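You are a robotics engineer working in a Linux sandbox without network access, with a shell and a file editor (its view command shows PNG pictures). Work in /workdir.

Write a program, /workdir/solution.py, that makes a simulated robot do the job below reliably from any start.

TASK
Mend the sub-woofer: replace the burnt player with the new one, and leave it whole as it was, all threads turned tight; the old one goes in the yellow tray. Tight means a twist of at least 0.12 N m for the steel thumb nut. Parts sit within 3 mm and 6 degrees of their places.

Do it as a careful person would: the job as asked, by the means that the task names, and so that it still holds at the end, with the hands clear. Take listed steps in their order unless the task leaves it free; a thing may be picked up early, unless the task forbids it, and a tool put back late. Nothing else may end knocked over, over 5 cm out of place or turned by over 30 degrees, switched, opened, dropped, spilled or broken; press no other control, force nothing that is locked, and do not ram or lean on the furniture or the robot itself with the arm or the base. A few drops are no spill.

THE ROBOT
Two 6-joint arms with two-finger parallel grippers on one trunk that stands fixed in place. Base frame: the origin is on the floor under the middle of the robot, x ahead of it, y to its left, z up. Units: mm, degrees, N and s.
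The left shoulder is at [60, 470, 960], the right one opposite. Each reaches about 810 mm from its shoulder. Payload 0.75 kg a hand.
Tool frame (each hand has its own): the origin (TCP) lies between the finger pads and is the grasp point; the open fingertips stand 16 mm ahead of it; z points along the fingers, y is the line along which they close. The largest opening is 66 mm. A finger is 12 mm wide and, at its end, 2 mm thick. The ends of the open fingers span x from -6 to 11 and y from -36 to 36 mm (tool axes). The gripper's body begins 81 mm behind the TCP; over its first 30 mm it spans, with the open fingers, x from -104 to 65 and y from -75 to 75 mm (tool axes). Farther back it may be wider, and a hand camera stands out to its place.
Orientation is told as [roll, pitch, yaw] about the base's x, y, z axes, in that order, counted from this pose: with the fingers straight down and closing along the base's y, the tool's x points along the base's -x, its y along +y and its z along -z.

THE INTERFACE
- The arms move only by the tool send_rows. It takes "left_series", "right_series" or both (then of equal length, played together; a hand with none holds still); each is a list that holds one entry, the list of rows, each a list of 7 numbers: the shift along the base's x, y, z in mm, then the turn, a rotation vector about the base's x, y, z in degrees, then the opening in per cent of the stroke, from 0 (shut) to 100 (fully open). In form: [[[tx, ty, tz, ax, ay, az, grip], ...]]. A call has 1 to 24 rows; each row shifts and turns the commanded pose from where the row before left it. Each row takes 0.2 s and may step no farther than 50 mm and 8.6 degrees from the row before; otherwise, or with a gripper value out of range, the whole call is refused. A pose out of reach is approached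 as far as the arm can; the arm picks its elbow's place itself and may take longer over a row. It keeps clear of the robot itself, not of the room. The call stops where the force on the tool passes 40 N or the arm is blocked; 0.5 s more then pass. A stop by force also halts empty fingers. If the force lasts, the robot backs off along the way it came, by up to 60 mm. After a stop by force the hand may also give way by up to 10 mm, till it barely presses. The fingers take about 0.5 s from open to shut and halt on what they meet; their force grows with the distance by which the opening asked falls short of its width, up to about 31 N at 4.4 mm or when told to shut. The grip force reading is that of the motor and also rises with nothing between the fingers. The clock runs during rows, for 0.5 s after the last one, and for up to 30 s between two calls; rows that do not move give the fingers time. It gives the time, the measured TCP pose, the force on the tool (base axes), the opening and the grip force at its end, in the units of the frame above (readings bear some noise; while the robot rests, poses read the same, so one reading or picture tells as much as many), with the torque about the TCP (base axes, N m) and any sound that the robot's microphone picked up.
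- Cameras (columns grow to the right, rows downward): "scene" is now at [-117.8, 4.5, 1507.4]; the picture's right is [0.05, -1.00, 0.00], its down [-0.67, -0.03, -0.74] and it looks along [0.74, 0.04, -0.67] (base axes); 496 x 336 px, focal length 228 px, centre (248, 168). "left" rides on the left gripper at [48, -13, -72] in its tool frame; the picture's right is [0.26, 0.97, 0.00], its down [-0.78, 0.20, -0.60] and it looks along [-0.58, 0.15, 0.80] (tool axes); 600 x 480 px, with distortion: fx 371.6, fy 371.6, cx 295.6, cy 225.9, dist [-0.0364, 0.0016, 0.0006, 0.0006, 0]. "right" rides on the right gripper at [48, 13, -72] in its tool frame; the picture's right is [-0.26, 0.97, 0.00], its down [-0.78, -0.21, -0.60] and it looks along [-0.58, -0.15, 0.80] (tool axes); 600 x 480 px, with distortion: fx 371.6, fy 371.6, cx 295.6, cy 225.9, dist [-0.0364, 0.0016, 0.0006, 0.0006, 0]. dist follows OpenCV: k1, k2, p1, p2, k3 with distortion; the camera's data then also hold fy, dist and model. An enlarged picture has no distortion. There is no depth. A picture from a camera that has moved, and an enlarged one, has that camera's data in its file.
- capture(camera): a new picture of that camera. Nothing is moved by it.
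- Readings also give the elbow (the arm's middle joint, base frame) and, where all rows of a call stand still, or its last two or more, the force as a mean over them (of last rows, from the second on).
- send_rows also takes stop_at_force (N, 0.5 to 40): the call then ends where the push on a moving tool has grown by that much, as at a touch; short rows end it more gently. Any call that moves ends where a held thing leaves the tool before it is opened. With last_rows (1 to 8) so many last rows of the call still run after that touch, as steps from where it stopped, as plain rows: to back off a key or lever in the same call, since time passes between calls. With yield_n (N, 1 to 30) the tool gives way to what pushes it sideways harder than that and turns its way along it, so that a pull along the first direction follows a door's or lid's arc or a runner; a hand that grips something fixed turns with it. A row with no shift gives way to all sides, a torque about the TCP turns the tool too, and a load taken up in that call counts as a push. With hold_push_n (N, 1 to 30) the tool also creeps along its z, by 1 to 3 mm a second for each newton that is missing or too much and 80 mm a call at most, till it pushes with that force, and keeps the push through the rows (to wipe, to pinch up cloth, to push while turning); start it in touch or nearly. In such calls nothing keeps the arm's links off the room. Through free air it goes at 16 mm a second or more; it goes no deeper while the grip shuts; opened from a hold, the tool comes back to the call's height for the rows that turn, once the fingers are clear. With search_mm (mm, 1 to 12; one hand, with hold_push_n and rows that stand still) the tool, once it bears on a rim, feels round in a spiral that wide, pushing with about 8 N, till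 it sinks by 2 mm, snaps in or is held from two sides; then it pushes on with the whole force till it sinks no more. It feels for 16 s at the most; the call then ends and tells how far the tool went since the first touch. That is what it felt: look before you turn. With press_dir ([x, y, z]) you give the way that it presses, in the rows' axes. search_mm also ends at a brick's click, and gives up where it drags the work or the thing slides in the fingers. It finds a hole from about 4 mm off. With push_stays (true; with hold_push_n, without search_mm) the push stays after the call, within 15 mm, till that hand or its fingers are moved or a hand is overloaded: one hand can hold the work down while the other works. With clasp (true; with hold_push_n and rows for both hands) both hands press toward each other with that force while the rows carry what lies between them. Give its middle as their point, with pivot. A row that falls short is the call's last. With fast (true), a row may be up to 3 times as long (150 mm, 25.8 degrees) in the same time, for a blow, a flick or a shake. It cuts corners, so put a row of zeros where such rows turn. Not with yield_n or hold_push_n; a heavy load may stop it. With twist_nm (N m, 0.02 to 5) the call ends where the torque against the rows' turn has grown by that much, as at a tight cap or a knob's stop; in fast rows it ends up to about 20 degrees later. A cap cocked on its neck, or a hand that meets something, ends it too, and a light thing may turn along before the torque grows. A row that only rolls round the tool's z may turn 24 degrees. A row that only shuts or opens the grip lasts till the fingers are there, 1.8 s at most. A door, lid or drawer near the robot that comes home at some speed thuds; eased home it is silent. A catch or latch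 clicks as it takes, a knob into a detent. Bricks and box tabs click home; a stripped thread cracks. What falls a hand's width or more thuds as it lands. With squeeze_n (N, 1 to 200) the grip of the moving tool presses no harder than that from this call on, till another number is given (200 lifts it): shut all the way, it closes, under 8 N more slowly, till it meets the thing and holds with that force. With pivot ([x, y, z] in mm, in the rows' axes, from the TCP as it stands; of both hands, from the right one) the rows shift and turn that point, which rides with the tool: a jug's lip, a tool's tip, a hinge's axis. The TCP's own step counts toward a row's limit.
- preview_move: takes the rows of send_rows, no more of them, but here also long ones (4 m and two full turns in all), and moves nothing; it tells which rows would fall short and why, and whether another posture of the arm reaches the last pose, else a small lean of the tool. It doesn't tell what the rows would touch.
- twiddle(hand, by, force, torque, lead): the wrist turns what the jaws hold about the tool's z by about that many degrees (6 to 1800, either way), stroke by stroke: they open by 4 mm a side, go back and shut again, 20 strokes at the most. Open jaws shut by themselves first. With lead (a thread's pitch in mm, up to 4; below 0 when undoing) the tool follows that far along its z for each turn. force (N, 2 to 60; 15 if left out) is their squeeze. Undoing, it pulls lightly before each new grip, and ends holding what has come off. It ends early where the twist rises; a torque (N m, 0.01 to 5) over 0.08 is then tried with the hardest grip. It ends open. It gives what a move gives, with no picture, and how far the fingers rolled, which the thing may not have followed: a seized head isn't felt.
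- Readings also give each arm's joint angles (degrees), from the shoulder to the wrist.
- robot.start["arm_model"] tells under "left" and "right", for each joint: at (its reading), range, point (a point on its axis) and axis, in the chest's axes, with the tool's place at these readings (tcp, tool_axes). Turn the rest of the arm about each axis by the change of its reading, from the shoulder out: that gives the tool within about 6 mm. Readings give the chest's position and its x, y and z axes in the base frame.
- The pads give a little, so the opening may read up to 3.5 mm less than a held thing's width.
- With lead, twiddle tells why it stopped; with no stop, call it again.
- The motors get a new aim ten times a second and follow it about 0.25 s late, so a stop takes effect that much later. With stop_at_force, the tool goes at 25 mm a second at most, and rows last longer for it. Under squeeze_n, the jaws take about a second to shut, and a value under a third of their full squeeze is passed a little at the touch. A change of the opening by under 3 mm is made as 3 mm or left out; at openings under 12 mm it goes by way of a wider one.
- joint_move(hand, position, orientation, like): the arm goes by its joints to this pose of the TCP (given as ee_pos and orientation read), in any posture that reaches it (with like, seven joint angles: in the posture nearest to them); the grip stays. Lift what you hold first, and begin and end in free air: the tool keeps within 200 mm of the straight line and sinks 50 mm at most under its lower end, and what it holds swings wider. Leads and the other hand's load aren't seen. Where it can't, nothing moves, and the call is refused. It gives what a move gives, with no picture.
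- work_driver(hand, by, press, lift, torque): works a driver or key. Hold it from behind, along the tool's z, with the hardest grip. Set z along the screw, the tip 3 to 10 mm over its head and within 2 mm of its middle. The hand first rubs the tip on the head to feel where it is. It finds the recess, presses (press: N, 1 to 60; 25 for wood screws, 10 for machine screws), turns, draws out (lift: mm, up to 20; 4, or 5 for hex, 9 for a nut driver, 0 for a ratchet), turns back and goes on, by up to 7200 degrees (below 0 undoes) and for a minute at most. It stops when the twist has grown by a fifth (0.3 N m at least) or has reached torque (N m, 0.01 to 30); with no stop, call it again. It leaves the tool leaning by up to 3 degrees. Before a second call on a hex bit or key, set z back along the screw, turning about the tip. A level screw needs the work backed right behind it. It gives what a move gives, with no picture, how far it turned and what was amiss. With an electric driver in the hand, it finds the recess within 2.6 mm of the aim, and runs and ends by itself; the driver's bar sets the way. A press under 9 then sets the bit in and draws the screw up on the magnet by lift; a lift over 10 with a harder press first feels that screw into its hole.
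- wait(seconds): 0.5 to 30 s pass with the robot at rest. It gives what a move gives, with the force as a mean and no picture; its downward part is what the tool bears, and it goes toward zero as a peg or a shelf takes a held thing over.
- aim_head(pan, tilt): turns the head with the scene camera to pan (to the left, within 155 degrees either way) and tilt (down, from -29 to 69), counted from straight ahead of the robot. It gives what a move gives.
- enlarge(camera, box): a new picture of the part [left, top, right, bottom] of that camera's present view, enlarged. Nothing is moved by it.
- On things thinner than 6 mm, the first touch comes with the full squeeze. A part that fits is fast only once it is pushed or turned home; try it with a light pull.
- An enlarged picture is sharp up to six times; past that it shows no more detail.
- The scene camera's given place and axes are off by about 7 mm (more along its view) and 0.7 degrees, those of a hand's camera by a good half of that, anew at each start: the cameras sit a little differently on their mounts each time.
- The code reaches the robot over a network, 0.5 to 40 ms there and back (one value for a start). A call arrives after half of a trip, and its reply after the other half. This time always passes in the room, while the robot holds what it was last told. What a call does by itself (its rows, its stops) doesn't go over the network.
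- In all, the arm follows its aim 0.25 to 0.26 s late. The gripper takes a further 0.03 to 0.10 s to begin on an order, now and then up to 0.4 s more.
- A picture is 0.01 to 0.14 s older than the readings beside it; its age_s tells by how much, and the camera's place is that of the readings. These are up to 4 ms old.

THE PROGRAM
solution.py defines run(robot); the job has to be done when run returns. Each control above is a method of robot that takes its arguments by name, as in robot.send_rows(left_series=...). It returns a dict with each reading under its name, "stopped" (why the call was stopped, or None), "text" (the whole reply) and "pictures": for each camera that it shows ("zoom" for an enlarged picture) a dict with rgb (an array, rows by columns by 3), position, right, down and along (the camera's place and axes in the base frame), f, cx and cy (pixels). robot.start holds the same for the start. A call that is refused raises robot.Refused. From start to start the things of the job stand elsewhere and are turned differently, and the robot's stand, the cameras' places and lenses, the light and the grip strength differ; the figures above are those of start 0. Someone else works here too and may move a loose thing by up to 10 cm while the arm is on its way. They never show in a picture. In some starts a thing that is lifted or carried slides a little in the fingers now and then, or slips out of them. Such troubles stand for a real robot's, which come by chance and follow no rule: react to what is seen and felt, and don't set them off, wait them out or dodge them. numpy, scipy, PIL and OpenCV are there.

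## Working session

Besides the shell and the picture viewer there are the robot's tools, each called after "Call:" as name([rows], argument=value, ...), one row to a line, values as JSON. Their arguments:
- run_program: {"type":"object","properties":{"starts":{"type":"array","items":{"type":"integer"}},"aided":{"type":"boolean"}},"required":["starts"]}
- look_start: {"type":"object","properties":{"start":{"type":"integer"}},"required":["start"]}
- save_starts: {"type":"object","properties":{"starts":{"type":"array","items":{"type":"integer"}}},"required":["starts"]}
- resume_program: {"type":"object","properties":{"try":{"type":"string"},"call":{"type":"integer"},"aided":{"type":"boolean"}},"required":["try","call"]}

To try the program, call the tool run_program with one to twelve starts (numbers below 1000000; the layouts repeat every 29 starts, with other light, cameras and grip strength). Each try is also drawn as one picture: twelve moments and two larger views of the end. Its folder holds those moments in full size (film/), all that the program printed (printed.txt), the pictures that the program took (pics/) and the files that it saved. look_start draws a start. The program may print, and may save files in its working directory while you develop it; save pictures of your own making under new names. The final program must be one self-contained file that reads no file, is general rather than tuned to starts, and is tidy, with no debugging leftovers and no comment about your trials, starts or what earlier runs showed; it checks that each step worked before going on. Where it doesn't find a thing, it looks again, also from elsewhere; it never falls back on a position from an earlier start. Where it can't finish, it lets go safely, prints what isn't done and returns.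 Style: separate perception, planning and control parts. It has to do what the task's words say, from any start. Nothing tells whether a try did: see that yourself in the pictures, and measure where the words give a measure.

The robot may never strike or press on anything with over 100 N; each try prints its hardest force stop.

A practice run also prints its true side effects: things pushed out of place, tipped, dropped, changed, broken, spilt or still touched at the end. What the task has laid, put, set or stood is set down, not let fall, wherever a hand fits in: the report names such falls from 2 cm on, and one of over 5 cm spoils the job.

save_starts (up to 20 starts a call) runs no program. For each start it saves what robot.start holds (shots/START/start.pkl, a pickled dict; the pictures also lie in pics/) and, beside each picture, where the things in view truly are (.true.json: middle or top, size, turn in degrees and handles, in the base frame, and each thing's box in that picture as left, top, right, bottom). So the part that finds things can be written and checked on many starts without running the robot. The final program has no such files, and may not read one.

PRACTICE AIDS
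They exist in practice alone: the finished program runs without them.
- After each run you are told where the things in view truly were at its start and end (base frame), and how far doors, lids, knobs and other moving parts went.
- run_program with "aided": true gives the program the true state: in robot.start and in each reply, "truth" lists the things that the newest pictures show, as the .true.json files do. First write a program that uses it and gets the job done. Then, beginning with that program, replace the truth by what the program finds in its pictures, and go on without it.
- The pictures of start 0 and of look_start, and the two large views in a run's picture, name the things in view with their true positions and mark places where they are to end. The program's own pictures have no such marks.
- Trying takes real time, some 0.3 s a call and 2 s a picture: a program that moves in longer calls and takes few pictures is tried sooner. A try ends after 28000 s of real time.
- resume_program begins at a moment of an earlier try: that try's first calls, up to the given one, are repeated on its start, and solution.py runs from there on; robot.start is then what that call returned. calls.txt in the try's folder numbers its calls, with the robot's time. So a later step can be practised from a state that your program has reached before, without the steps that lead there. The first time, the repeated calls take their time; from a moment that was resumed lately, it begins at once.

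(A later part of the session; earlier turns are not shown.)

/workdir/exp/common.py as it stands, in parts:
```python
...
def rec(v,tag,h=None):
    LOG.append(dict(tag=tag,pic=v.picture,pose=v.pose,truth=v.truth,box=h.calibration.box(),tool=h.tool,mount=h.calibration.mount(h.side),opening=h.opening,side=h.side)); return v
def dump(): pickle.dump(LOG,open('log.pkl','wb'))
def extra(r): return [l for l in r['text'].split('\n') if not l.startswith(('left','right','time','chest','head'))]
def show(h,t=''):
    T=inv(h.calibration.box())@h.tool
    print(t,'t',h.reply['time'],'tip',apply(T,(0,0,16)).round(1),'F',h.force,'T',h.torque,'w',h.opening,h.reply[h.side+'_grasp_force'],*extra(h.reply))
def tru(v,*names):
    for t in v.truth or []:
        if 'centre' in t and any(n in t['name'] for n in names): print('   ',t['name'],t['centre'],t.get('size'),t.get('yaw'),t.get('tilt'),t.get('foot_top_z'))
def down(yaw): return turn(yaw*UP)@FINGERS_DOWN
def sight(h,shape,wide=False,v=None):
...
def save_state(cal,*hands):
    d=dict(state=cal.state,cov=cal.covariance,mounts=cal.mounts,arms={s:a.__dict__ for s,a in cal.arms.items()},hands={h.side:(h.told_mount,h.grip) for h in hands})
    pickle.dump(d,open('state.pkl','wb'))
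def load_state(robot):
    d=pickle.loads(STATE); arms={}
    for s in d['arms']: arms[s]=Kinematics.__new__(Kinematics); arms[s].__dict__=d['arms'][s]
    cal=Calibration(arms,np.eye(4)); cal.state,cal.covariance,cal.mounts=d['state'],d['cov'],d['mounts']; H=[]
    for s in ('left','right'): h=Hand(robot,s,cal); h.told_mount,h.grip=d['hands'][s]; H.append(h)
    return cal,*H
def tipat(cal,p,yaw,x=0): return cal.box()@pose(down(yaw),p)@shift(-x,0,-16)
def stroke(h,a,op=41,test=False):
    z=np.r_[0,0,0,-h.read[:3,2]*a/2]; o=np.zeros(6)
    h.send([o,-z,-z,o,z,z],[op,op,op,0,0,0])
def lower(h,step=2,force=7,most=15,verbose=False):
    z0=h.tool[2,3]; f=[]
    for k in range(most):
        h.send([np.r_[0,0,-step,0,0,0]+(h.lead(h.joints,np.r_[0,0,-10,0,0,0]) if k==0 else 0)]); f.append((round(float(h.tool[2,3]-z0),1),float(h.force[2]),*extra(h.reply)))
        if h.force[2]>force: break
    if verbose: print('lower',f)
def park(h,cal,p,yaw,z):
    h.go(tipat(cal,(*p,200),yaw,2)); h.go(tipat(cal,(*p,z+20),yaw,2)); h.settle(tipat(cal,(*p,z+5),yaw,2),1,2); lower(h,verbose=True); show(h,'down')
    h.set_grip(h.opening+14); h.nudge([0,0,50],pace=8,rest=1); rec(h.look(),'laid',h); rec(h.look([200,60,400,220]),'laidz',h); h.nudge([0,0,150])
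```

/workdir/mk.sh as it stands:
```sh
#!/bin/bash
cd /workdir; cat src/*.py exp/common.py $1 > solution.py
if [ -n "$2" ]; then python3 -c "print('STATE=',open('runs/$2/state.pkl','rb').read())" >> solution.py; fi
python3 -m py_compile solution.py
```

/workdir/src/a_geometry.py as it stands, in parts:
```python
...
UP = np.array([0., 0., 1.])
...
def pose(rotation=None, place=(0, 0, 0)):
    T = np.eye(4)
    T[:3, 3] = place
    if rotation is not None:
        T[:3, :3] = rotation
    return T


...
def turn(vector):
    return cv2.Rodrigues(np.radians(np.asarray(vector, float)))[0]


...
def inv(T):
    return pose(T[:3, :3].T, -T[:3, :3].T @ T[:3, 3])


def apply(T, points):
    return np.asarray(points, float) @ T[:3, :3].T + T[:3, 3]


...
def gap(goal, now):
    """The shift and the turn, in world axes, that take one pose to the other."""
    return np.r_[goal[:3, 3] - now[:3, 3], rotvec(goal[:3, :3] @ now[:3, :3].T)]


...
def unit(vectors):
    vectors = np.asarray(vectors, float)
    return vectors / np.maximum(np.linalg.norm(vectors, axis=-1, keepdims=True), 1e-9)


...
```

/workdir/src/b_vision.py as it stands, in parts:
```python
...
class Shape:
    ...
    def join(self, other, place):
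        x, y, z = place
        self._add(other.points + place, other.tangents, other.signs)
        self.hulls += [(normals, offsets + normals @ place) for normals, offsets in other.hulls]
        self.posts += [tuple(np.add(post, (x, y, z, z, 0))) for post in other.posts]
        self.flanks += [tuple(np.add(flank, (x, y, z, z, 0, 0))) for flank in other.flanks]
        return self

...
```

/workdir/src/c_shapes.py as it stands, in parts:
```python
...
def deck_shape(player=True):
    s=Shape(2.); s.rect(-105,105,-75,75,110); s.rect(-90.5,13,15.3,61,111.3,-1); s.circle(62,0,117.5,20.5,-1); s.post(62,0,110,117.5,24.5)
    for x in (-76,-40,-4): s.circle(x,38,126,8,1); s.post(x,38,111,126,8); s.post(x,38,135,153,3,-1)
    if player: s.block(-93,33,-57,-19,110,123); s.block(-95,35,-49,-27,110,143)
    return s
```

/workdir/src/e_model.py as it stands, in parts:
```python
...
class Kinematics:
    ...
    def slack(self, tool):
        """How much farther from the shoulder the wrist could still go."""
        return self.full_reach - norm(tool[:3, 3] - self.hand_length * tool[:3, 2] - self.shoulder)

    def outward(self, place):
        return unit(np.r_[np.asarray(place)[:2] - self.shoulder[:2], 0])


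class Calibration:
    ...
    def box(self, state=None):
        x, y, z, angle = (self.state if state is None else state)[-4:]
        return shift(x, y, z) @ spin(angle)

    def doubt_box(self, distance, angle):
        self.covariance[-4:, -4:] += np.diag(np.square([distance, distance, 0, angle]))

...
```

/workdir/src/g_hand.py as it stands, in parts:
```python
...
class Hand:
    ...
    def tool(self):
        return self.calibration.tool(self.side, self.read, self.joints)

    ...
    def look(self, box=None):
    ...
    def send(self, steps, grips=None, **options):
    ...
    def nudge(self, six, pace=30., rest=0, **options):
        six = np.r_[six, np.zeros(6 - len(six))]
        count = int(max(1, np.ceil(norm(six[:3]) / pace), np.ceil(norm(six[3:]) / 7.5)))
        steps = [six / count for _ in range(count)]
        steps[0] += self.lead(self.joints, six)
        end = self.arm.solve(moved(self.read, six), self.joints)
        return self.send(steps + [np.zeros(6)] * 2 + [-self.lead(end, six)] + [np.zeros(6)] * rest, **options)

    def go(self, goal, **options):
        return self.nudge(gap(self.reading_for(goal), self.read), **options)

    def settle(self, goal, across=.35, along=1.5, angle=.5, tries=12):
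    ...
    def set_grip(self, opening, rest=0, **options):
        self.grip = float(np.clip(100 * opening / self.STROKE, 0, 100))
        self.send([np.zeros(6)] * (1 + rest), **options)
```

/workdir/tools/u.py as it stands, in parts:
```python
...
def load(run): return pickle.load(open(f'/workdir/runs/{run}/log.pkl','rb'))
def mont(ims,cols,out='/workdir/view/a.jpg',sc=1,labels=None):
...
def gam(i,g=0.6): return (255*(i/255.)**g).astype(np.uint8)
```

View /workdir/start0/pics/000_scene.png

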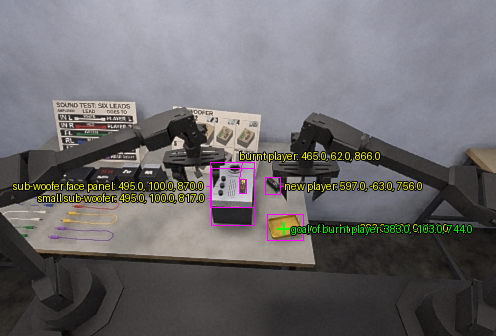

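```bash
cd /workdir && cat exp/e10.py exp/e5.py exp/e6.py tools/u.py tools/v.py; ls runs; cat shots/0/pics/*scene*.true.json | head -c 3500
```

```text
def run(robot):
    global VERB
    cal,L,R=load_state(robot)
    cal.doubt_box(6,2); D=deck_shape()
    sight(L,D,True)
    for i,x in enumerate((-83,23)):
        L.grip=41.
        L.go(tipat(cal,(x,-38,200),22,1)); L.go(tipat(cal,(x,-38,160),22,1),rest=2); cal.doubt_box(2,1); sight(L,D)
        VERB=i==0; L.settle(tipat(cal,(x,-38,142),22,1),1,2); L.settle(tipat(cal,(x,-38,130),22,1),.4,1); VERB=False; L.set_grip(0)
        for k in range(70):
            stroke(L,44)
            if k%8==7 or k>44 and k%2:
                z0=L.tool[2,3]; f0=L.force[2]; L.send([np.r_[0,0,4,0,0,0]]*2); dz=L.tool[2,3]-z0
                v=rec(L.look(),'tw',L); t=[t for t in v.truth if 'nut' in t['name']]; t=min(t,key=lambda t:abs(t['centre'][0]-388-x)+abs(t['centre'][1]-117))
                print(k,apply(inv(cal.box())@L.tool,(0,0,16)).round(1),'dz %.1f'%dz,f0,L.force[2],L.opening,t['centre'],t['yaw'],t['tilt'],*extra(L.reply))
                if k>40 and dz>2.5: break
                L.send([np.r_[0,0,-3.7,0,0,0]]*2)
        L.nudge([0,0,30],pace=4); show(L,'up')
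        v=rec(L.look(),'held',L); rec(L.look([200,60,400,220]),'heldz',L)
        L.nudge([0,0,40]); park(L,cal,(-150+45*i,240),-90,5)
    L.grip=75.
    L.go(tipat(cal,(-30,-38,200),0,2)); L.go(tipat(cal,(-30,-38,160),0,2),rest=2); cal.doubt_box(2,1); rec(sight(L,D),'nonuts',L)
    L.settle(tipat(cal,(-30,-38,130),0,2),1,2); L.settle(tipat(cal,(-30,-38,117),0,2),.5,1); L.set_grip(0); show(L,'frame')
    for k in range(4): L.nudge([0,0,10],pace=3); show(L,'up')
    v=rec(L.look(),'fheld',L); tru(v,'frame','burnt','nut')
    L.nudge([0,0,40]); park(L,cal,(-110,130),0,-1)
    L.grip=60.
    L.go(tipat(cal,(-30,-38,200),0,2)); L.go(tipat(cal,(-30,-38,160),0,2),rest=2); cal.doubt_box(2,1); rec(sight(L,D),'noframe',L)
    L.settle(tipat(cal,(-30,-38,128),0,2),.5,1); L.set_grip(0); show(L,'player')
    for k in range(3): L.nudge([0,0,10],pace=3); show(L,'up')
    v=rec(L.look(),'pheld',L); tru(v,'frame','burnt','small')
    save_state(cal,L,R); dump()
def run(robot):
    global VERB
    VERB=True
    cal,L,R=setup(robot)
    left=[-76,-40,-4]
    for i,x in enumerate((-76,-40,-4)):
        L.grip=55.
        L.go(tipat(cal,(x,38,190),0,2)); L.go(tipat(cal,(x,38,168),0,2),pace=8,rest=2); sight(L,panel_shape(left))
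        L.settle(tipat(cal,(x,38,148),0,2)); rec(L.look(),'pre',L); VERB=False
        L.set_grip(0,rest=2); show(L,'shut'); rec(L.look(),'shut',L)
        for k in range(9):
            L.nudge([0,0,6],pace=3)
            if i==0 or k%3==2: show(L,'pull')
        v=rec(L.look(),'held',L); tru(v,'knob','small'); left.remove(x)
        rec(L.look([200,60,400,220]),'heldz',L)
        p=(-120+40*i,190)
        L.go(tipat(cal,(*p,200),-90,2)); L.go(tipat(cal,(*p,25),-90,2)); L.settle(tipat(cal,(*p,12),-90,2),1,3)
        L.nudge([0,0,-14],pace=2); show(L,'down'); L.set_grip(36); L.nudge([0,0,35],pace=8); rec(L.look(),'laid',L)
        L.go(tipat(cal,(*p,200),-90,2))
    save_state(cal,L,R); dump()
def run(robot):
    cal,L,R=load_state(robot)
    L.grip=100.; cal.doubt_box(2,1)
    L.go(tipat(cal,(62,0,200),-90,2),rest=2); sight(L,panel_shape([]),True)
    L.go(tipat(cal,(62,0,162),-90,2),pace=8,rest=2); sight(L,panel_shape([]))
    L.settle(tipat(cal,(62,0,154),-90,2),1,2)
    L.settle(tipat(cal,(62,0,144),-90,2),.6,1); rec(L.look(),'pre',L)
    L.set_grip(0,rest=2); show(L,'shut')
    for k in range(6):
        L.nudge([0,0,10],pace=5); show(L,'pull')
        if k%2: v=rec(L.look(),'held',L); tru(v,'panel')
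    tru(v,'small','nut','frame','burnt')
    L.go(tipat(cal,(147,195,215),-90,2),pace=15); L.go(tipat(cal,(147,195,50),-90,2),pace=15); v=rec(L.look(),'held',L); tru(v,'panel')
    L.nudge([0,0,-25],pace=2,stop_at_force=8); show(L,'down'); L.set_grip(66); L.nudge([0,0,40],pace=8); v=rec(L.look(),'laid',L); tru(v,'panel')
    L.nudge([0,0,140])
    for p,yaw in (((0,30,260),-90),((-20,0,260),0),((-30,-30,170),-90),((-75,-38,160),0),((22,-38,160),-90),((-82,-38,160),-90),((22,-38,160),-160),((-30,-20,200),-45)):
        L.go(tipat(cal,p,yaw),rest=3); v=rec(L.look(),'deck',L); rec(L.look([170,100,420,300]),'deckz',L)
    tru(v,'small','nut','frame','burnt')
    save_state(cal,L,R); dump()
import numpy as np, cv2, pickle
def load(run): return pickle.load(open(f'/workdir/runs/{run}/log.pkl','rb'))
def mont(ims,cols,out='/workdir/view/a.jpg',sc=1,labels=None):
    h=max(i.shape[0] for i in ims); w=max(i.shape[1] for i in ims)
    rows=(len(ims)+cols-1)//cols
    M=np.zeros((rows*h,cols*w,3),np.uint8)
    for k,i in enumerate(ims):
        i=np.ascontiguousarray(i if i.ndim==3 else np.dstack([i]*3)).astype(np.uint8).copy()
        cv2.putText(i,str(labels[k] if labels else k),(3,int(14/min(sc,1))),0,0.5/min(sc,1),(255,255,0),1 if sc>0.6 else 2)
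        M[k//cols*h:k//cols*h+i.shape[0],k%cols*w:k%cols*w+i.shape[1]]=i
    if sc!=1: M=cv2.resize(M,None,fx=sc,fy=sc,interpolation=cv2.INTER_AREA if sc<1 else cv2.INTER_CUBIC)
    cv2.imwrite(out,M[:,:,::-1],[cv2.IMWRITE_JPEG_QUALITY,90])
def gam(i,g=0.6): return (255*(i/255.)**g).astype(np.uint8)
import sys,glob; sys.path[:0]=['/workdir/tools']
from u import *
exec(''.join(open(f).read() for f in sorted(glob.glob('/workdir/src/*.py'))))
def mkview(l):
    v=View(l['pic']); v.pose=l['pose']
    if l.get('mount') is not None: v.screens=[(finger_shape(l['opening'],.7),inv(l['mount']))]
    return v
def draw(view,shape,T,im=None,col=(255,0,0),up=1,g=.8):
    im=cv2.resize(gam(view.rgb,g),None,fx=up,fy=up,interpolation=cv2.INTER_CUBIC) if im is None else im
    for u in outline(view,shape,T)[1]: cv2.circle(im,tuple(np.round(((u+.5)*up-.5)*16).astype(int)),10,col,-1,cv2.LINE_AA,4)
    return im
def ortho(v,T,x0,x1,y0,y1,z,S=3,g=1):
    X,Y=np.meshgrid(np.arange(x0,x1,1/S),np.arange(y1,y0,-1/S)); uv=v.project(apply(T,np.dstack([X,Y,X*0+z]))).astype(np.float32)
    o=gam(cv2.remap(v.rgb,uv[...,0],uv[...,1],cv2.INTER_CUBIC),g); st=20 if S<4 else 10
    for x in range(-200,201,st):
        if x0<x<x1: cv2.putText(o,str(x),(int((x-x0)*S)-10,o.shape[0]-3),0,.35,(255,0,255))
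        for y in range(-200,201,st): cv2.circle(o,(int((x-x0)*S),int((y1-y)*S)),1,(255,0,255),-1)
    for y in range(-200,201,st): cv2.putText(o,str(y),(1,int((y1-y)*S)+4),0,.35,(255,0,255))
    return o
def truthpose(l,name,k=0):
    t=[t for t in l['truth'] if name in t['name'] and 'centre' in t][k]; return shift(*t['centre'][:2],t['foot_top_z'][0])@spin(t['yaw']+90)
def bundle(make,par,views,Ts,widths=(4,3,2,1.5,1,1),tie=None,ps=(10,3)):
    """fits shape parameters (dict) and per-view poses"""
    keys=list(par); x=np.array([par[k] for k in keys],float)+1e-3*np.arange(len(keys)); x0=x.copy(); Ts=list(Ts); n=len(x); tie=tie or list(range(len(views)))
    def allp(x,eye):
        s=make(**dict(zip(keys,x))); h=s.hides; s.hides=lambda p,e:np.zeros(len(p),bool); return s.edges(eye),h
    for wd in widths:
        m=max(tie)+1; H=np.diag(np.r_[np.full(n,1/25),np.tile([ps[0]**-2.]*3+[ps[1]**-2.]*3,m)]); b=np.r_[(x0-x)/25,np.zeros(6*m)]; sh=[]
        for v,T,i in zip(views,Ts,tie):
            eye=inv(T)[:3,3]; (P,D,S),h=allp(x,eye); Pc=apply(T,P); uv=v.project(Pc); t=unit(v.project(apply(T,P+.1*D))-uv); nn=np.c_[t[:,1],-t[:,0]]
            ok=~h(P,eye)&v.inside(uv)&~v.screened(Pc)&(Pc[:,2]>15)
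            if ok.sum()<5: sh.append(0); continue
            d,w=nearest_edges(v,uv[ok],nn[ok],S[ok],wd*(v.focal[0]/370)**.7); sh.append(w.mean()); J=np.zeros((ok.sum(),len(b)))
            f=lambda Q:((v.project(apply(T,Q))-uv)*nn).sum(1)[ok]/1e-5
            for k in range(n): J[:,k]=f(allp(x+1e-5*np.eye(n)[k],eye)[0][0])
            for k in range(6): J[:,n+6*i+k]=f(apply(motion(1e-5*np.eye(6)[k]),P))
            H+=J.T@(J*w[:,None]); b+=J.T@(w*d)
        dx=np.linalg.solve(H,b); x+=dx[:n]; Ts=[T@motion(dx[n+6*i:n+6*i+6]) for T,i in zip(Ts,tie)]
    sd=np.sqrt(np.diag(np.linalg.inv(H))); print(' '.join('%s=%.2f(%.2f)'%a for a in zip(keys,x,sd)),np.round(sh,2))
    return make(**dict(zip(keys,x))),Ts
002_start1
004_start0
005_start0
006_start0
007_start12
007_start5
008_start5
009_start5
010_start3
011_start3
012_start3
013_start3
014_start12
014_start16
014_start3
015_start3
{"time_s": 0.0, "things": [{"name": "new player", "centre": [597.0, -63.0, 756.0], "size": [30.0, 84.0, 33.0], "yaw": 128.0, "tilt": 0, "foot_top_z": [740.0, 773.0], "box": [265, 177, 280, 194]}, {"name": "sub-woofer face panel", "centre": [495.0, 100.0, 870.0], "size": [150.0, 210.0, 40.0], "yaw": -90.0, "tilt": 0, "foot_top_z": [850.0, 890.0], "box": [210, 162, 254, 207]}, {"name": "black control knob", "centre": [419.0, 138.0, 890.0], "size": [18.0, 18.0, 15.0], "yaw": -90.0, "tilt": 0, "foot_top_z": [883.0, 898.0]}, {"name": "black control knob", "centre": [455.0, 138.0, 890.0], "size": [18.0, 18.0, 15.0], "yaw": -90.0, "tilt": 0, "foot_top_z": [883.0, 898.0]}, {"name": "black control knob", "centre": [491.0, 138.0, 890.0], "size": [18.0, 18.0, 15.0], "yaw": -90.0, "tilt": 0, "foot_top_z": [883.0, 898.0]}, {"name": "burnt player", "centre": [465.0, 62.0, 866.0], "size": [30.0, 84.0, 33.0], "yaw":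 -90.0, "tilt": 0, "foot_top_z": [850.0, 883.0], "box": [239, 179, 246, 193]}, {"name": "yellow tray", "top": [383.0, -103.0, 744.0], "size": [114.0, 79.0], "yaw": 105.0}, {"name": "small sub-woofer", "centre": [495.0, 100.0, 817.0], "size": [150.0, 210.0, 154.0], "yaw": -90.0, "tilt": 0, "foot_top_z": [740.0, 894.0], "box": [211, 168, 254, 225]}, {"name": "yellow tray", "centre": [383.0, -103.0, 751.0], "size": [120.0, 85.0, 22.0], "yaw": 105.0, "tilt": 0, "foot_top_z": [740.0, 762.0], "box": [267, 214, 303, 240]}]}
```

```bash
cd /workdir && cat > /tmp/a.py <<'E'
exec(open('/workdir/tools/v.py').read())
L=load('011_start3'); print([l['tag'] for l in L])
d=[l for l in L if l['tag']=='deck']
mont([gam(l['pic']['rgb'],.8) for l in d[:6]],3,sc=.8)
E
python3 /tmp/a.py; ls runs/015_start3 runs/015_start3/film | head -40; tail -12 runs/015_start3/printed.txt | cut -c1-400
```

```text
['pre', 'held', 'held', 'held', 'held', 'laid', 'deck', 'deckz', 'deck', 'deckz', 'deck', 'deckz', 'deck', 'deckz', 'deck', 'deckz', 'deck', 'deckz', 'deck', 'deckz', 'deck', 'deckz']
runs/015_start3:
calls.txt
film
film.png
pics
printed.txt
solution.py

runs/015_start3/film:
00_187s.png
01_209s.png
02_220s.png
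03_248s.png
04_277s.png
05_293s.png
06_327s.png
07_344s.png
08_385s.png
09_430s.png
10_453s.png
11_480s.png
up t 401.8 tip [-80.7 -40.2 172. ] F [ 3.8 -6.2 -1.4] T [-0.02  0.   -0.02] w 19.7 30.9
lower [(-0.1, 1.4), (-0.1, 3.2), (-0.1, 2.1), (-0.1, 3.3), (-0.2, 1.7), (-0.2, 2.2), (-0.2, 1.0), (-1.5, 2.9), (-1.5, 2.3), (-1.6, 3.6), (-1.6, 2.7), (-3.4, 3.2), (-4.1, 3.0), (-4.4, 3.8), (-4.4, 2.2)]
down t 428.8 tip [-149.8  238.8   41.5] F [-0.6 -0.5  2.2] T [0.06 0.2  0.03] w 19.7 31.1
Traceback (most recent call last):
  File "solution.py", line 670, in run
    v=rec(L.look(),'tw',L); t=[t for t in v.truth if 'nut' in t['name']]; t=min(t,key=lambda t:abs(t['centre'][0]-388-x)+abs(t['centre'][1]-117))
                                                                            ~~~^^^^^^^^^^^^^^^^^^^^^^^^^^^^^^^^^^^^^^^^^^^^^^^^^^^^^^^^^^^^^^^^^^
ValueError: min() iterable argument is empty
```

View /workdir/view/a.jpg

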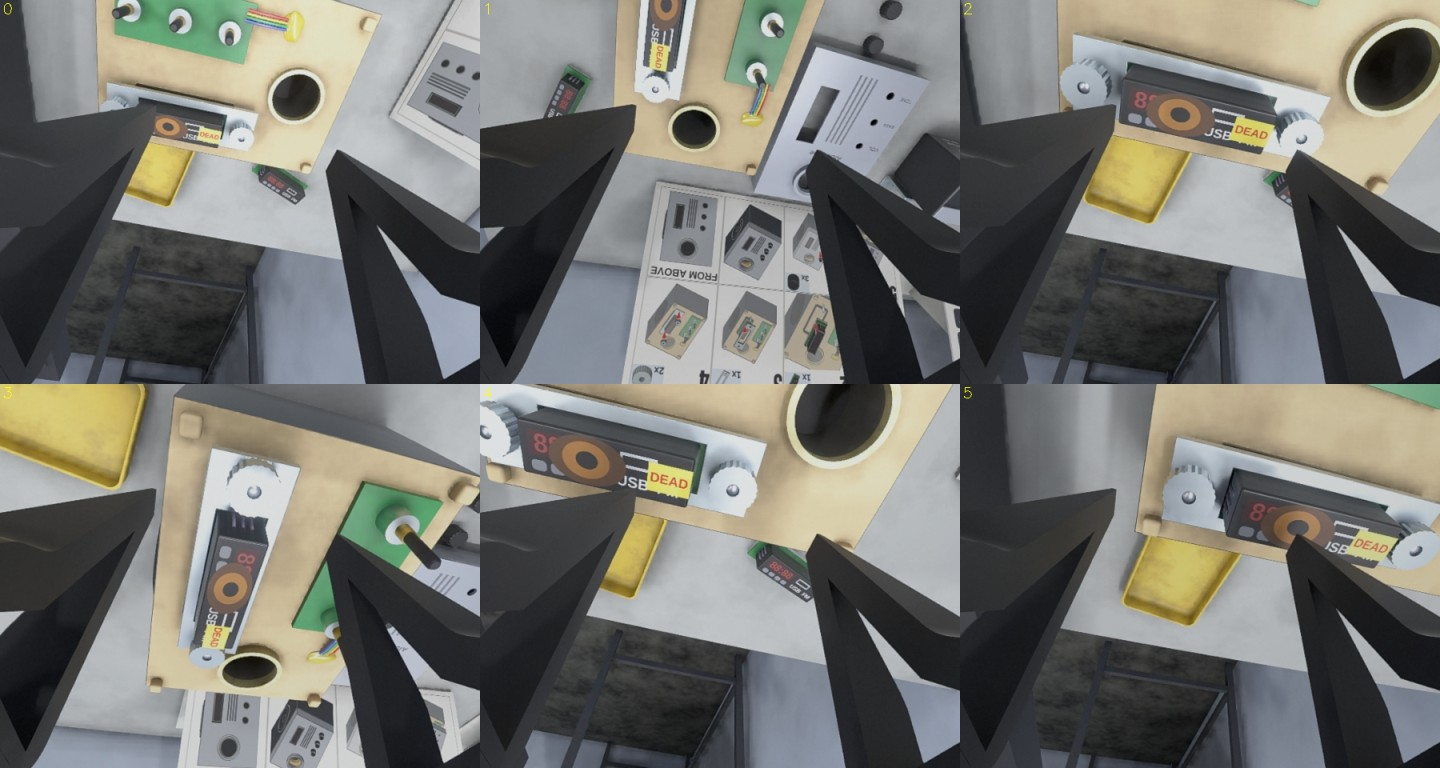

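```bash
cd /workdir
cat > exp/e10.py <<'E'
def run(robot):
    cal,L,R=load_state(robot)
    try: job(robot,cal,L,R)
    finally: save_state(cal,L,R); dump()
def job(robot,cal,L,R):
    for yaw in (0,-90):
        for y in (300,400,470):
            out=[]
            for x in (200,240,280,320):
                g=gap(pose(down(yaw),(x,y,756)),L.read); r=robot.preview_move(left_series=[[[float(v) for v in g]+[50.]]]); out.append(' '.join(extra(r))[:110])
            print(yaw,y,out)
    cal.doubt_box(6,2); D=deck_shape()
    sight(L,D,True)
    for i,x in enumerate((-83,23)):
        L.grip=41.
        L.go(tipat(cal,(x,-38,200),22,1)); L.go(tipat(cal,(x,-38,160),22,1),rest=2); cal.doubt_box(2,1); sight(L,D)
        L.settle(tipat(cal,(x,-38,142),22,1),1,2); L.settle(tipat(cal,(x,-38,130),22,1),.4,1); L.set_grip(0)
        for k in range(60):
            stroke(L,44)
            if k%10==9: L.send([np.r_[0,0,1,0,0,0]])
            if k>48 and k%2:
                z0=L.tool[2,3]; f0=L.force[2]; L.send([np.r_[0,0,4,0,0,0]]*3); dz=L.tool[2,3]-z0
                print(k,apply(inv(cal.box())@L.tool,(0,0,16)).round(1),'dz %.1f'%dz,f0,L.force[2],L.opening,*extra(L.reply))
                if dz>3: break
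                L.send([np.r_[0,0,-4,0,0,0]]*3)
        L.nudge([0,0,20],pace=4); show(L,'up')
        v=rec(L.look(),'held',L); rec(L.look([200,60,400,220]),'heldz',L); tru(v,'nut')
        p=((-75,-2),(15,-2))[i]
        L.go(tipat(cal,(*p,165),-90,1)); cal.doubt_box(2,1); sight(L,D); L.settle(tipat(cal,(*p,122),-90,1),1,2); lower(L,verbose=True); show(L,'down')
        L.set_grip(L.opening+12); L.nudge([0,0,50],pace=8,rest=1); v=rec(L.look(),'laid',L); rec(L.look([200,60,400,220]),'laidz',L); tru(v,'nut')
    L.grip=75.
    L.go(tipat(cal,(-30,-38,200),0,2)); L.go(tipat(cal,(-30,-38,160),0,2),rest=2); cal.doubt_box(2,1); rec(sight(L,D),'nonuts',L)
    L.settle(tipat(cal,(-30,-38,130),0,2),1,2); L.settle(tipat(cal,(-30,-38,118),0,2),.5,1); L.set_grip(0); show(L,'frame')
    for k in range(4): L.nudge([0,0,10],pace=3); show(L,'up')
    v=rec(L.look(),'fheld',L); tru(v,'frame','burnt','nut')
    L.nudge([0,0,40]); park(L,cal,(40,180),0,31)
    L.grip=60.
    L.go(tipat(cal,(-30,-38,200),0,2)); L.go(tipat(cal,(-30,-38,160),0,2),rest=2); cal.doubt_box(2,1); rec(sight(L,D),'noframe',L)
    L.go(tipat(cal,(-30,-38,170),-70,2),rest=2); rec(sight(L,D),'noframe',L); rec(L.look([170,100,420,300]),'noframez',L);  L.go(tipat(cal,(-30,-38,160),0,2),rest=2)
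    L.settle(tipat(cal,(-30,-38,128),0,2),.5,1); L.set_grip(0); show(L,'player')
    for k in range(3): L.nudge([0,0,10],pace=3); show(L,'up')
    v=rec(L.look(),'pheld',L); tru(v,'frame','burnt','small','tray','new')
E
./mk.sh exp/e10.py 011_start3
```

```text
(no output)
```

Call:
resume_program(try="011_start3", call=175, aided=true)

```text
start 3: the program ran to its end; ended at 596 s after 241 calls; force stops 0; side effects: sub dead is still touched; picture: runs/016_start3/film.png
truly, at the start (base frame, mm): new player middle [504.0, 4.0, 756.0], turned -113.0 degrees; clamp frame middle [365.0, 112.0, 861.0], turned -90.0 degrees; sub-woofer face panel middle [395.0, 150.0, 870.0], turned -90.0 degrees; black control knob middle [319.0, 188.0, 890.0], turned -90.0 degrees; black control knob middle [355.0, 188.0, 890.0], turned -90.0 degrees; black control knob middle [391.0, 188.0, 890.0], turned -90.0 degrees; burnt player middle [365.0, 112.0, 866.0], turned -90.0 degrees; yellow tray top [325.0, -16.0, 744.0], turned -100.0 degrees; small sub-woofer middle [395.0, 150.0, 817.0], turned -90.0 degrees; yellow tray middle [325.0, -16.0, 751.0], turned -100.0 degrees; rear right speaker middle [475.0, 525.0, 792.0], turned -90.0 degrees; sub-woofer leaflet middle [702.0, 342.0, 873.0], turned -89.0 degrees; front right speaker middle [475.0, 620.0, 792.0], turned -90.0 degrees
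truly, at the end (base frame, mm): new player middle [504.0, 4.0, 756.0], turned -113.0 degrees; clamp frame middle [419.0, 341.0, 774.0], turned -89.0 degrees; steel thumb nut middle [310.0, 157.0, 856.0], turned 163.0 degrees; steel thumb nut middle [400.0, 157.0, 856.0], turned -133.0 degrees; sub-woofer face panel middle [467.0, 338.0, 760.0], turned -76.0 degrees; black control knob middle [276.0, 341.0, 747.0], turned 179.0 degrees; black control knob middle [314.0, 343.0, 747.0], turned 180.0 degrees; black control knob middle [347.0, 343.0, 747.0], turned 163.0 degrees; burnt player middle [355.0, 122.0, 889.0], turned -89.0 degrees; yellow tray top [325.0, -16.0, 744.0], turned -100.0 degrees; small sub-woofer middle [386.0, 159.0, 817.0], turned -89.0 degrees; yellow tray middle [325.0, -16.0, 751.0], turned -100.0 degrees; sub-woofer leaflet middle [702.0, 342.0, 873.0], turned -89.0 degrees; rear right speaker middle [475.0, 525.0, 792.0], turned -90.0 degrees
.5] T [-0.06 -0.03 -0.02] w 19.4 30.8
    steel thumb nut [310.0, 154.0, 856.0] [21.0, 21.0, 12.0] 163.0 0 [850.0, 862.0]
    steel thumb nut [411.0, 119.0, 871.0] [21.0, 21.0, 12.0] -89.0 0 [865.0, 877.0]
49 [ 21.4 -36.2 136.4] dz 0.6 1.3 -13.0 19.4
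51 [ 23.5 -35.5 141.5] dz 4.5 5.4 -3.9 19.4
up t 513.4 tip [ 25.5 -37.  163.3] F [ 4.2 -4.  -0.9] T [0.09 0.14 0.03] w 19.4 31.1
    steel thumb nut [310.0, 157.0, 856.0] [21.0, 21.0, 12.0] 163.0 0 [850.0, 862.0]
    steel thumb nut [412.0, 120.0, 902.0] [21.0, 21.0, 12.0] -21.0 2 [896.0, 908.0]
lower [(-0.5, 1.8), (-2.2, 3.1), (-3.4, 7.3)]
down t 525.7 tip [ 14.7  -3.8 117.7] F [ 0.  -0.5  7.3] T [0.15 0.24 0.04] w 19.4 30.9
    steel thumb nut [310.0, 157.0, 856.0] [21.0, 21.0, 12.0] 163.0 0 [850.0, 862.0]
    steel thumb nut [400.0, 157.0, 856.0] [21.0, 21.0, 12.0] -133.0 0 [850.0, 862.0]
frame t 543.4 tip [-28.7 -38.4 119.3] F [-2.2  2.9  0.6] T [ 0.09 -0.03  0.02] w 36.8 31.1
up t 545.3 tip [-27.7 -40.  124.8] F [ 3.3 -3.9  1. ] T [0.12 0.15 0.01] w 36.8 30.8
up t 547.2 tip [-27.8 -39.5 129.9] F [ 5.7 -7.5 -1.7] T [0.1  0.16 0.05] w 36.8 30.9
up t 549.2 tip [-27.8 -39.  141.5] F [-0.2  1.  -2.6] T [-0.1  -0.1   0.01] w 36.8 31.0
up t 551.1 tip [-28.3 -38.3 150.3] F [-1.2  1.8 -3.2] T [-0.05 -0.1  -0.02] w 36.8 30.9
    clamp frame [358.0, 121.0, 894.0] [38.0, 126.0, 5.0] -89.0 1 [890.0, 897.0]
    steel thumb nut [310.0, 157.0, 856.0] [21.0, 21.0, 12.0] 163.0 0 [850.0, 862.0]
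    steel thumb nut [400.0, 157.0, 856.0] [21.0, 21.0, 12.0] -133.0 0 [850.0, 862.0]
    burnt player [357.0, 120.0, 866.0] [30.0, 84.0, 33.0] -89.0 0 [850.0, 883.0]
lower [(-1.2, 3.4), (-1.4, 11.0)]
down t 563.7 tip [ 42.4 179.2  34.7] F [-2.7  0.6 11. ] T [0.24 0.36 0.04] w 36.8 31.0
player t 590.2 tip [-28.  -38.2 128. ] F [-3.1  3.5  0.7] T [-0.2  -0.15  0.01] w 20.9 30.8
up t 592.2 tip [-28.7 -37.9 132.5] F [ 3.8 -4.  -1.5] T [0.19 0.1  0.01] w 20.9 31.2
up t 594.1 tip [-28.2 -38.7 140.6] F [ 3.4 -4.8 -1.9] T [-0.03 -0.04  0.01] w 20.9 31.4
up t 596.0 tip [-29.3 -37.  150. ] F [-1.4  0.8 -4.1] T [-0.11 -0.09 -0.03] w 20.9 31.2
    new player [504.0, 4.0, 756.0] [30.0, 84.0, 33.0] -113.0 0 [740.0, 773.0]
    clamp frame [419.0, 341.0, 774.0] [38.0, 126.0, 5.0] -89.0 0 [772.0, 777.0]
    burnt player [355.0, 122.0, 889.0] [30.0, 84.0, 33.0] -89.0 1 [871.0, 906.0]
    small sub-woofer [386.0, 159.0, 817.0] [150.0, 210.0, 154.0] -89.0 0 [740.0, 894.0]
    yellow tray [325.0, -16.0, 751.0] [120.0, 85.0, 22.0] -100.0 0 [740.0, 762.0]
```

```bash
cd /workdir && head -14 runs/016_start3/printed.txt | cut -c1-520; tail -2 runs/016_start3/calls.txt | cut -c1-150; cat > /tmp/a.py <<'E'
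exec(open('/workdir/tools/v.py').read())
L=load('016_start3'); print([l['tag'] for l in L])
d=[l for l in L if l['tag'] in('held','laid','nonuts','fheld','noframe','pheld')]
mont([gam(l['pic']['rgb'][:330],.8) for l in d[1:]],3,sc=.85)
E
python3 /tmp/a.py
```

```text
0 300 ['', 'every row is in reach', 'every row is in reach', 'every row is in reach']
0 400 ['', 'every row is in reach', 'every row is in reach', 'every row is in reach']
0 470 ['', 'every row is in reach', 'every row is in reach', 'every row is in reach']
-90 300 ['', 'every row is in reach', 'every row is in reach', 'every row is in reach']
-90 400 ['', 'every row is in reach', 'every row is in reach', 'every row is in reach']
-90 470 ['', '', 'every row is in reach', 'every row is in reach']
49 [-83.6 -36.5 138.6] dz 4.9 -0.5 -5.1 19.4
up t 333.9 tip [-81.8 -38.1 160.9] F [ 0.7 -1.6 -2.9] T [-0.11  0.    0.  ] w 19.4 31.1
    steel thumb nut [306.0, 116.0, 903.0] [21.0, 21.0, 12.0] -85.0 1 [897.0, 909.0]
    steel thumb nut [411.0, 119.0, 871.0] [21.0, 21.0, 12.0] -89.0 0 [865.0, 877.0]
lower [(-3.2, 1.9), (-3.5, 2.0), (-4.2, 2.7), (-6.2, 2.6), (-8.3, 6.3), (-8.3, 7.5)]
down t 346.8 tip [-75.5  -2.7 113.9] F [-3.   4.3  7.5] T [-0.06 -0.03 -0.02] w 19.4 30.8
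    steel thumb nut [310.0, 154.0, 856.0] [21.0, 21.0, 12.0] 163.0 0 [850.0, 862.0]
    steel thumb nut [411.0, 119.0, 871.0] [21.0, 21.0, 12.0] -89.0 0 [865.0, 877.0]
415 596.0 s send_rows
416 596.0 s capture
['held', 'heldz', 'laid', 'laidz', 'held', 'heldz', 'laid', 'laidz', 'nonuts', 'fheld', 'laid', 'laidz', 'noframe', 'noframe', 'noframez', 'pheld']
```

View /workdir/view/a.jpg

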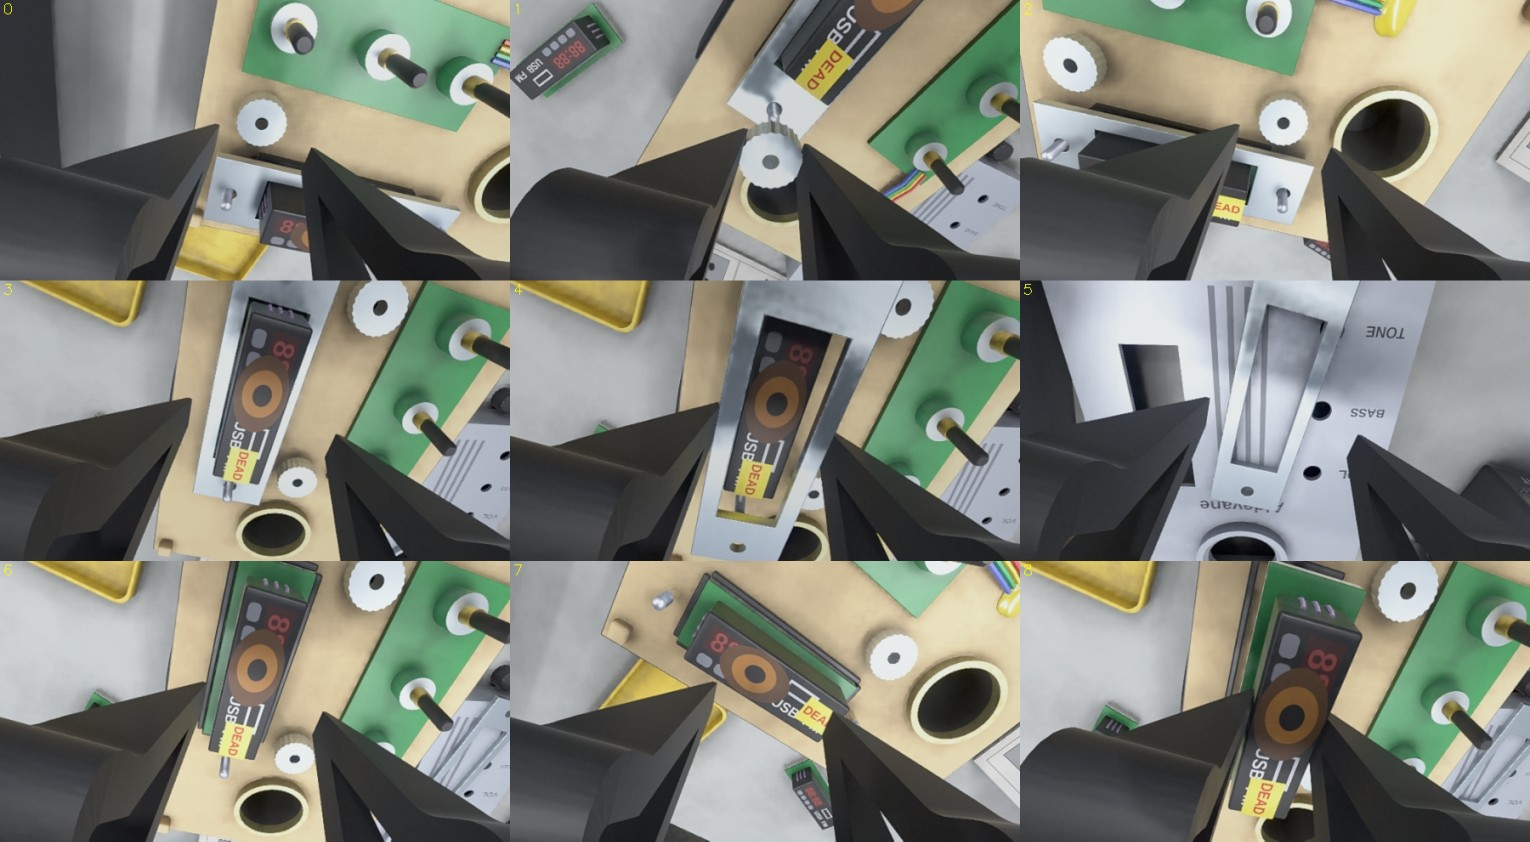

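```bash
cd /workdir
cat > exp/e11.py <<'E'
def run(robot):
    cal,L,R=load_state(robot)
    try: job(robot,cal,L,R)
    finally: save_state(cal,L,R); dump()
def aim(h,c,yaw,d,ln=0):
    out=h.arm.outward(c); az=np.degrees(np.arctan2(out[1],out[0])); sg=1 if h.side=='left' else -1
    while True:
        R=turn(ln*np.cross(out,UP))@down(az+yaw); T=pose(R,c-R@(unit([-.45,.15*sg,.88])*d+h.told_mount[:3,3]))
        if h.arm.slack(T)>15: return T
        ln+=3
def job(robot,cal,L,R):
    D=deck_shape(False)
    L.nudge([0,0,50]); L.go(pose(down(-100),(325,-16,960))); L.go(pose(down(-100),(325,-16,850)),rest=2); rec(L.look(),'tray',L)
    L.settle(pose(down(-100),(325,-16,790)),1,2); rec(L.look(),'tray',L); lower(L,verbose=True); L.set_grip(40); L.nudge([0,0,70],rest=2); v=rec(L.look(),'tray',L); tru(v,'burnt','tray')
    L.nudge([0,0,130],rest=2); rec(L.look(),'tray',L); L.grip=100.
    for p,yaw in (((-30,-38,170),0),((-60,-38,165),0),((-30,-38,170),-45),((-30,-30,170),-90),((-20,-30,170),-135),((-30,-20,220),-90)):
        L.go(tipat(cal,p,yaw,2),rest=2); cal.doubt_box(1,.5); rec(sight(L,D),'seat',L)
    L.nudge([0,0,40])
    for yaw,d in ((0,300),(30,220),(-20,220),(0,180)):
        L.go(aim(L,np.array([504,4,773.]),yaw,d),rest=2) if d>200 else None; rec(L.look(),'new',L)
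    L.nudge([0,0,140])
E
./mk.sh exp/e11.py 016_start3
```

```text
(no output)
```

Call:
resume_program(try="016_start3", call=416, aided=true)

```text
start 3: the program ran to its end; ended at 649 s after 39 calls; force stops 0; side effects: none; picture: runs/017_start3/film.png
truly, at the start (base frame, mm): new player middle [504.0, 4.0, 756.0], turned -113.0 degrees; clamp frame middle [365.0, 112.0, 861.0], turned -90.0 degrees; sub-woofer face panel middle [395.0, 150.0, 870.0], turned -90.0 degrees; black control knob middle [319.0, 188.0, 890.0], turned -90.0 degrees; black control knob middle [355.0, 188.0, 890.0], turned -90.0 degrees; black control knob middle [391.0, 188.0, 890.0], turned -90.0 degrees; burnt player middle [365.0, 112.0, 866.0], turned -90.0 degrees; yellow tray top [325.0, -16.0, 744.0], turned -100.0 degrees; small sub-woofer middle [395.0, 150.0, 817.0], turned -90.0 degrees; yellow tray middle [325.0, -16.0, 751.0], turned -100.0 degrees; rear right speaker middle [475.0, 525.0, 792.0], turned -90.0 degrees; sub-woofer leaflet middle [702.0, 342.0, 873.0], turned -89.0 degrees; front right speaker middle [475.0, 620.0, 792.0], turned -90.0 degrees
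truly, at the end (base frame, mm): new player middle [504.0, 4.0, 756.0], turned -113.0 degrees; clamp frame middle [419.0, 342.0, 774.0], turned -89.0 degrees; steel thumb nut middle [310.0, 157.0, 856.0], turned 163.0 degrees; steel thumb nut middle [400.0, 157.0, 856.0], turned -133.0 degrees; sub-woofer face panel middle [467.0, 338.0, 760.0], turned -76.0 degrees; black control knob middle [276.0, 341.0, 747.0], turned 179.0 degrees; black control knob middle [314.0, 343.0, 747.0], turned 180.0 degrees; black control knob middle [347.0, 343.0, 747.0], turned 163.0 degrees; burnt player middle [332.0, -12.0, 760.0], turned 170.0 degrees; yellow tray top [325.0, -16.0, 744.0], turned -100.0 degrees; small sub-woofer middle [386.0, 159.0, 817.0], turned -89.0 degrees; yellow tray middle [325.0, -16.0, 751.0], turned -100.0 degrees; sub-woofer leaflet middle [702.0, 342.0, 873.0], turned -89.0 degrees
lower [(-2.3, 2.6), (-4.1, 2.4), (-6.0, 2.0), (-8.9, 2.2), (-9.1, 7.2)]
    burnt player [332.0, -12.0, 760.0] [30.0, 84.0, 33.0] 170.0 0 [744.0, 777.0]
    yellow tray [325.0, -16.0, 751.0] [120.0, 85.0, 22.0] -100.0 0 [740.0, 762.0]
```

```bash
cd /workdir; cat > /tmp/a.py <<'E'
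exec(open('/workdir/tools/v.py').read())
L=load('017_start3'); print([l['tag'] for l in L])
mont([gam(L[k]['pic']['rgb'][:330],.8) for k in (0,2,4,5,6,7,10,11,12)],3,sc=.85)
E
python3 /tmp/a.py
```

```text
['tray', 'tray', 'tray', 'tray', 'seat', 'seat', 'seat', 'seat', 'seat', 'seat', 'new', 'new', 'new', 'new']
```

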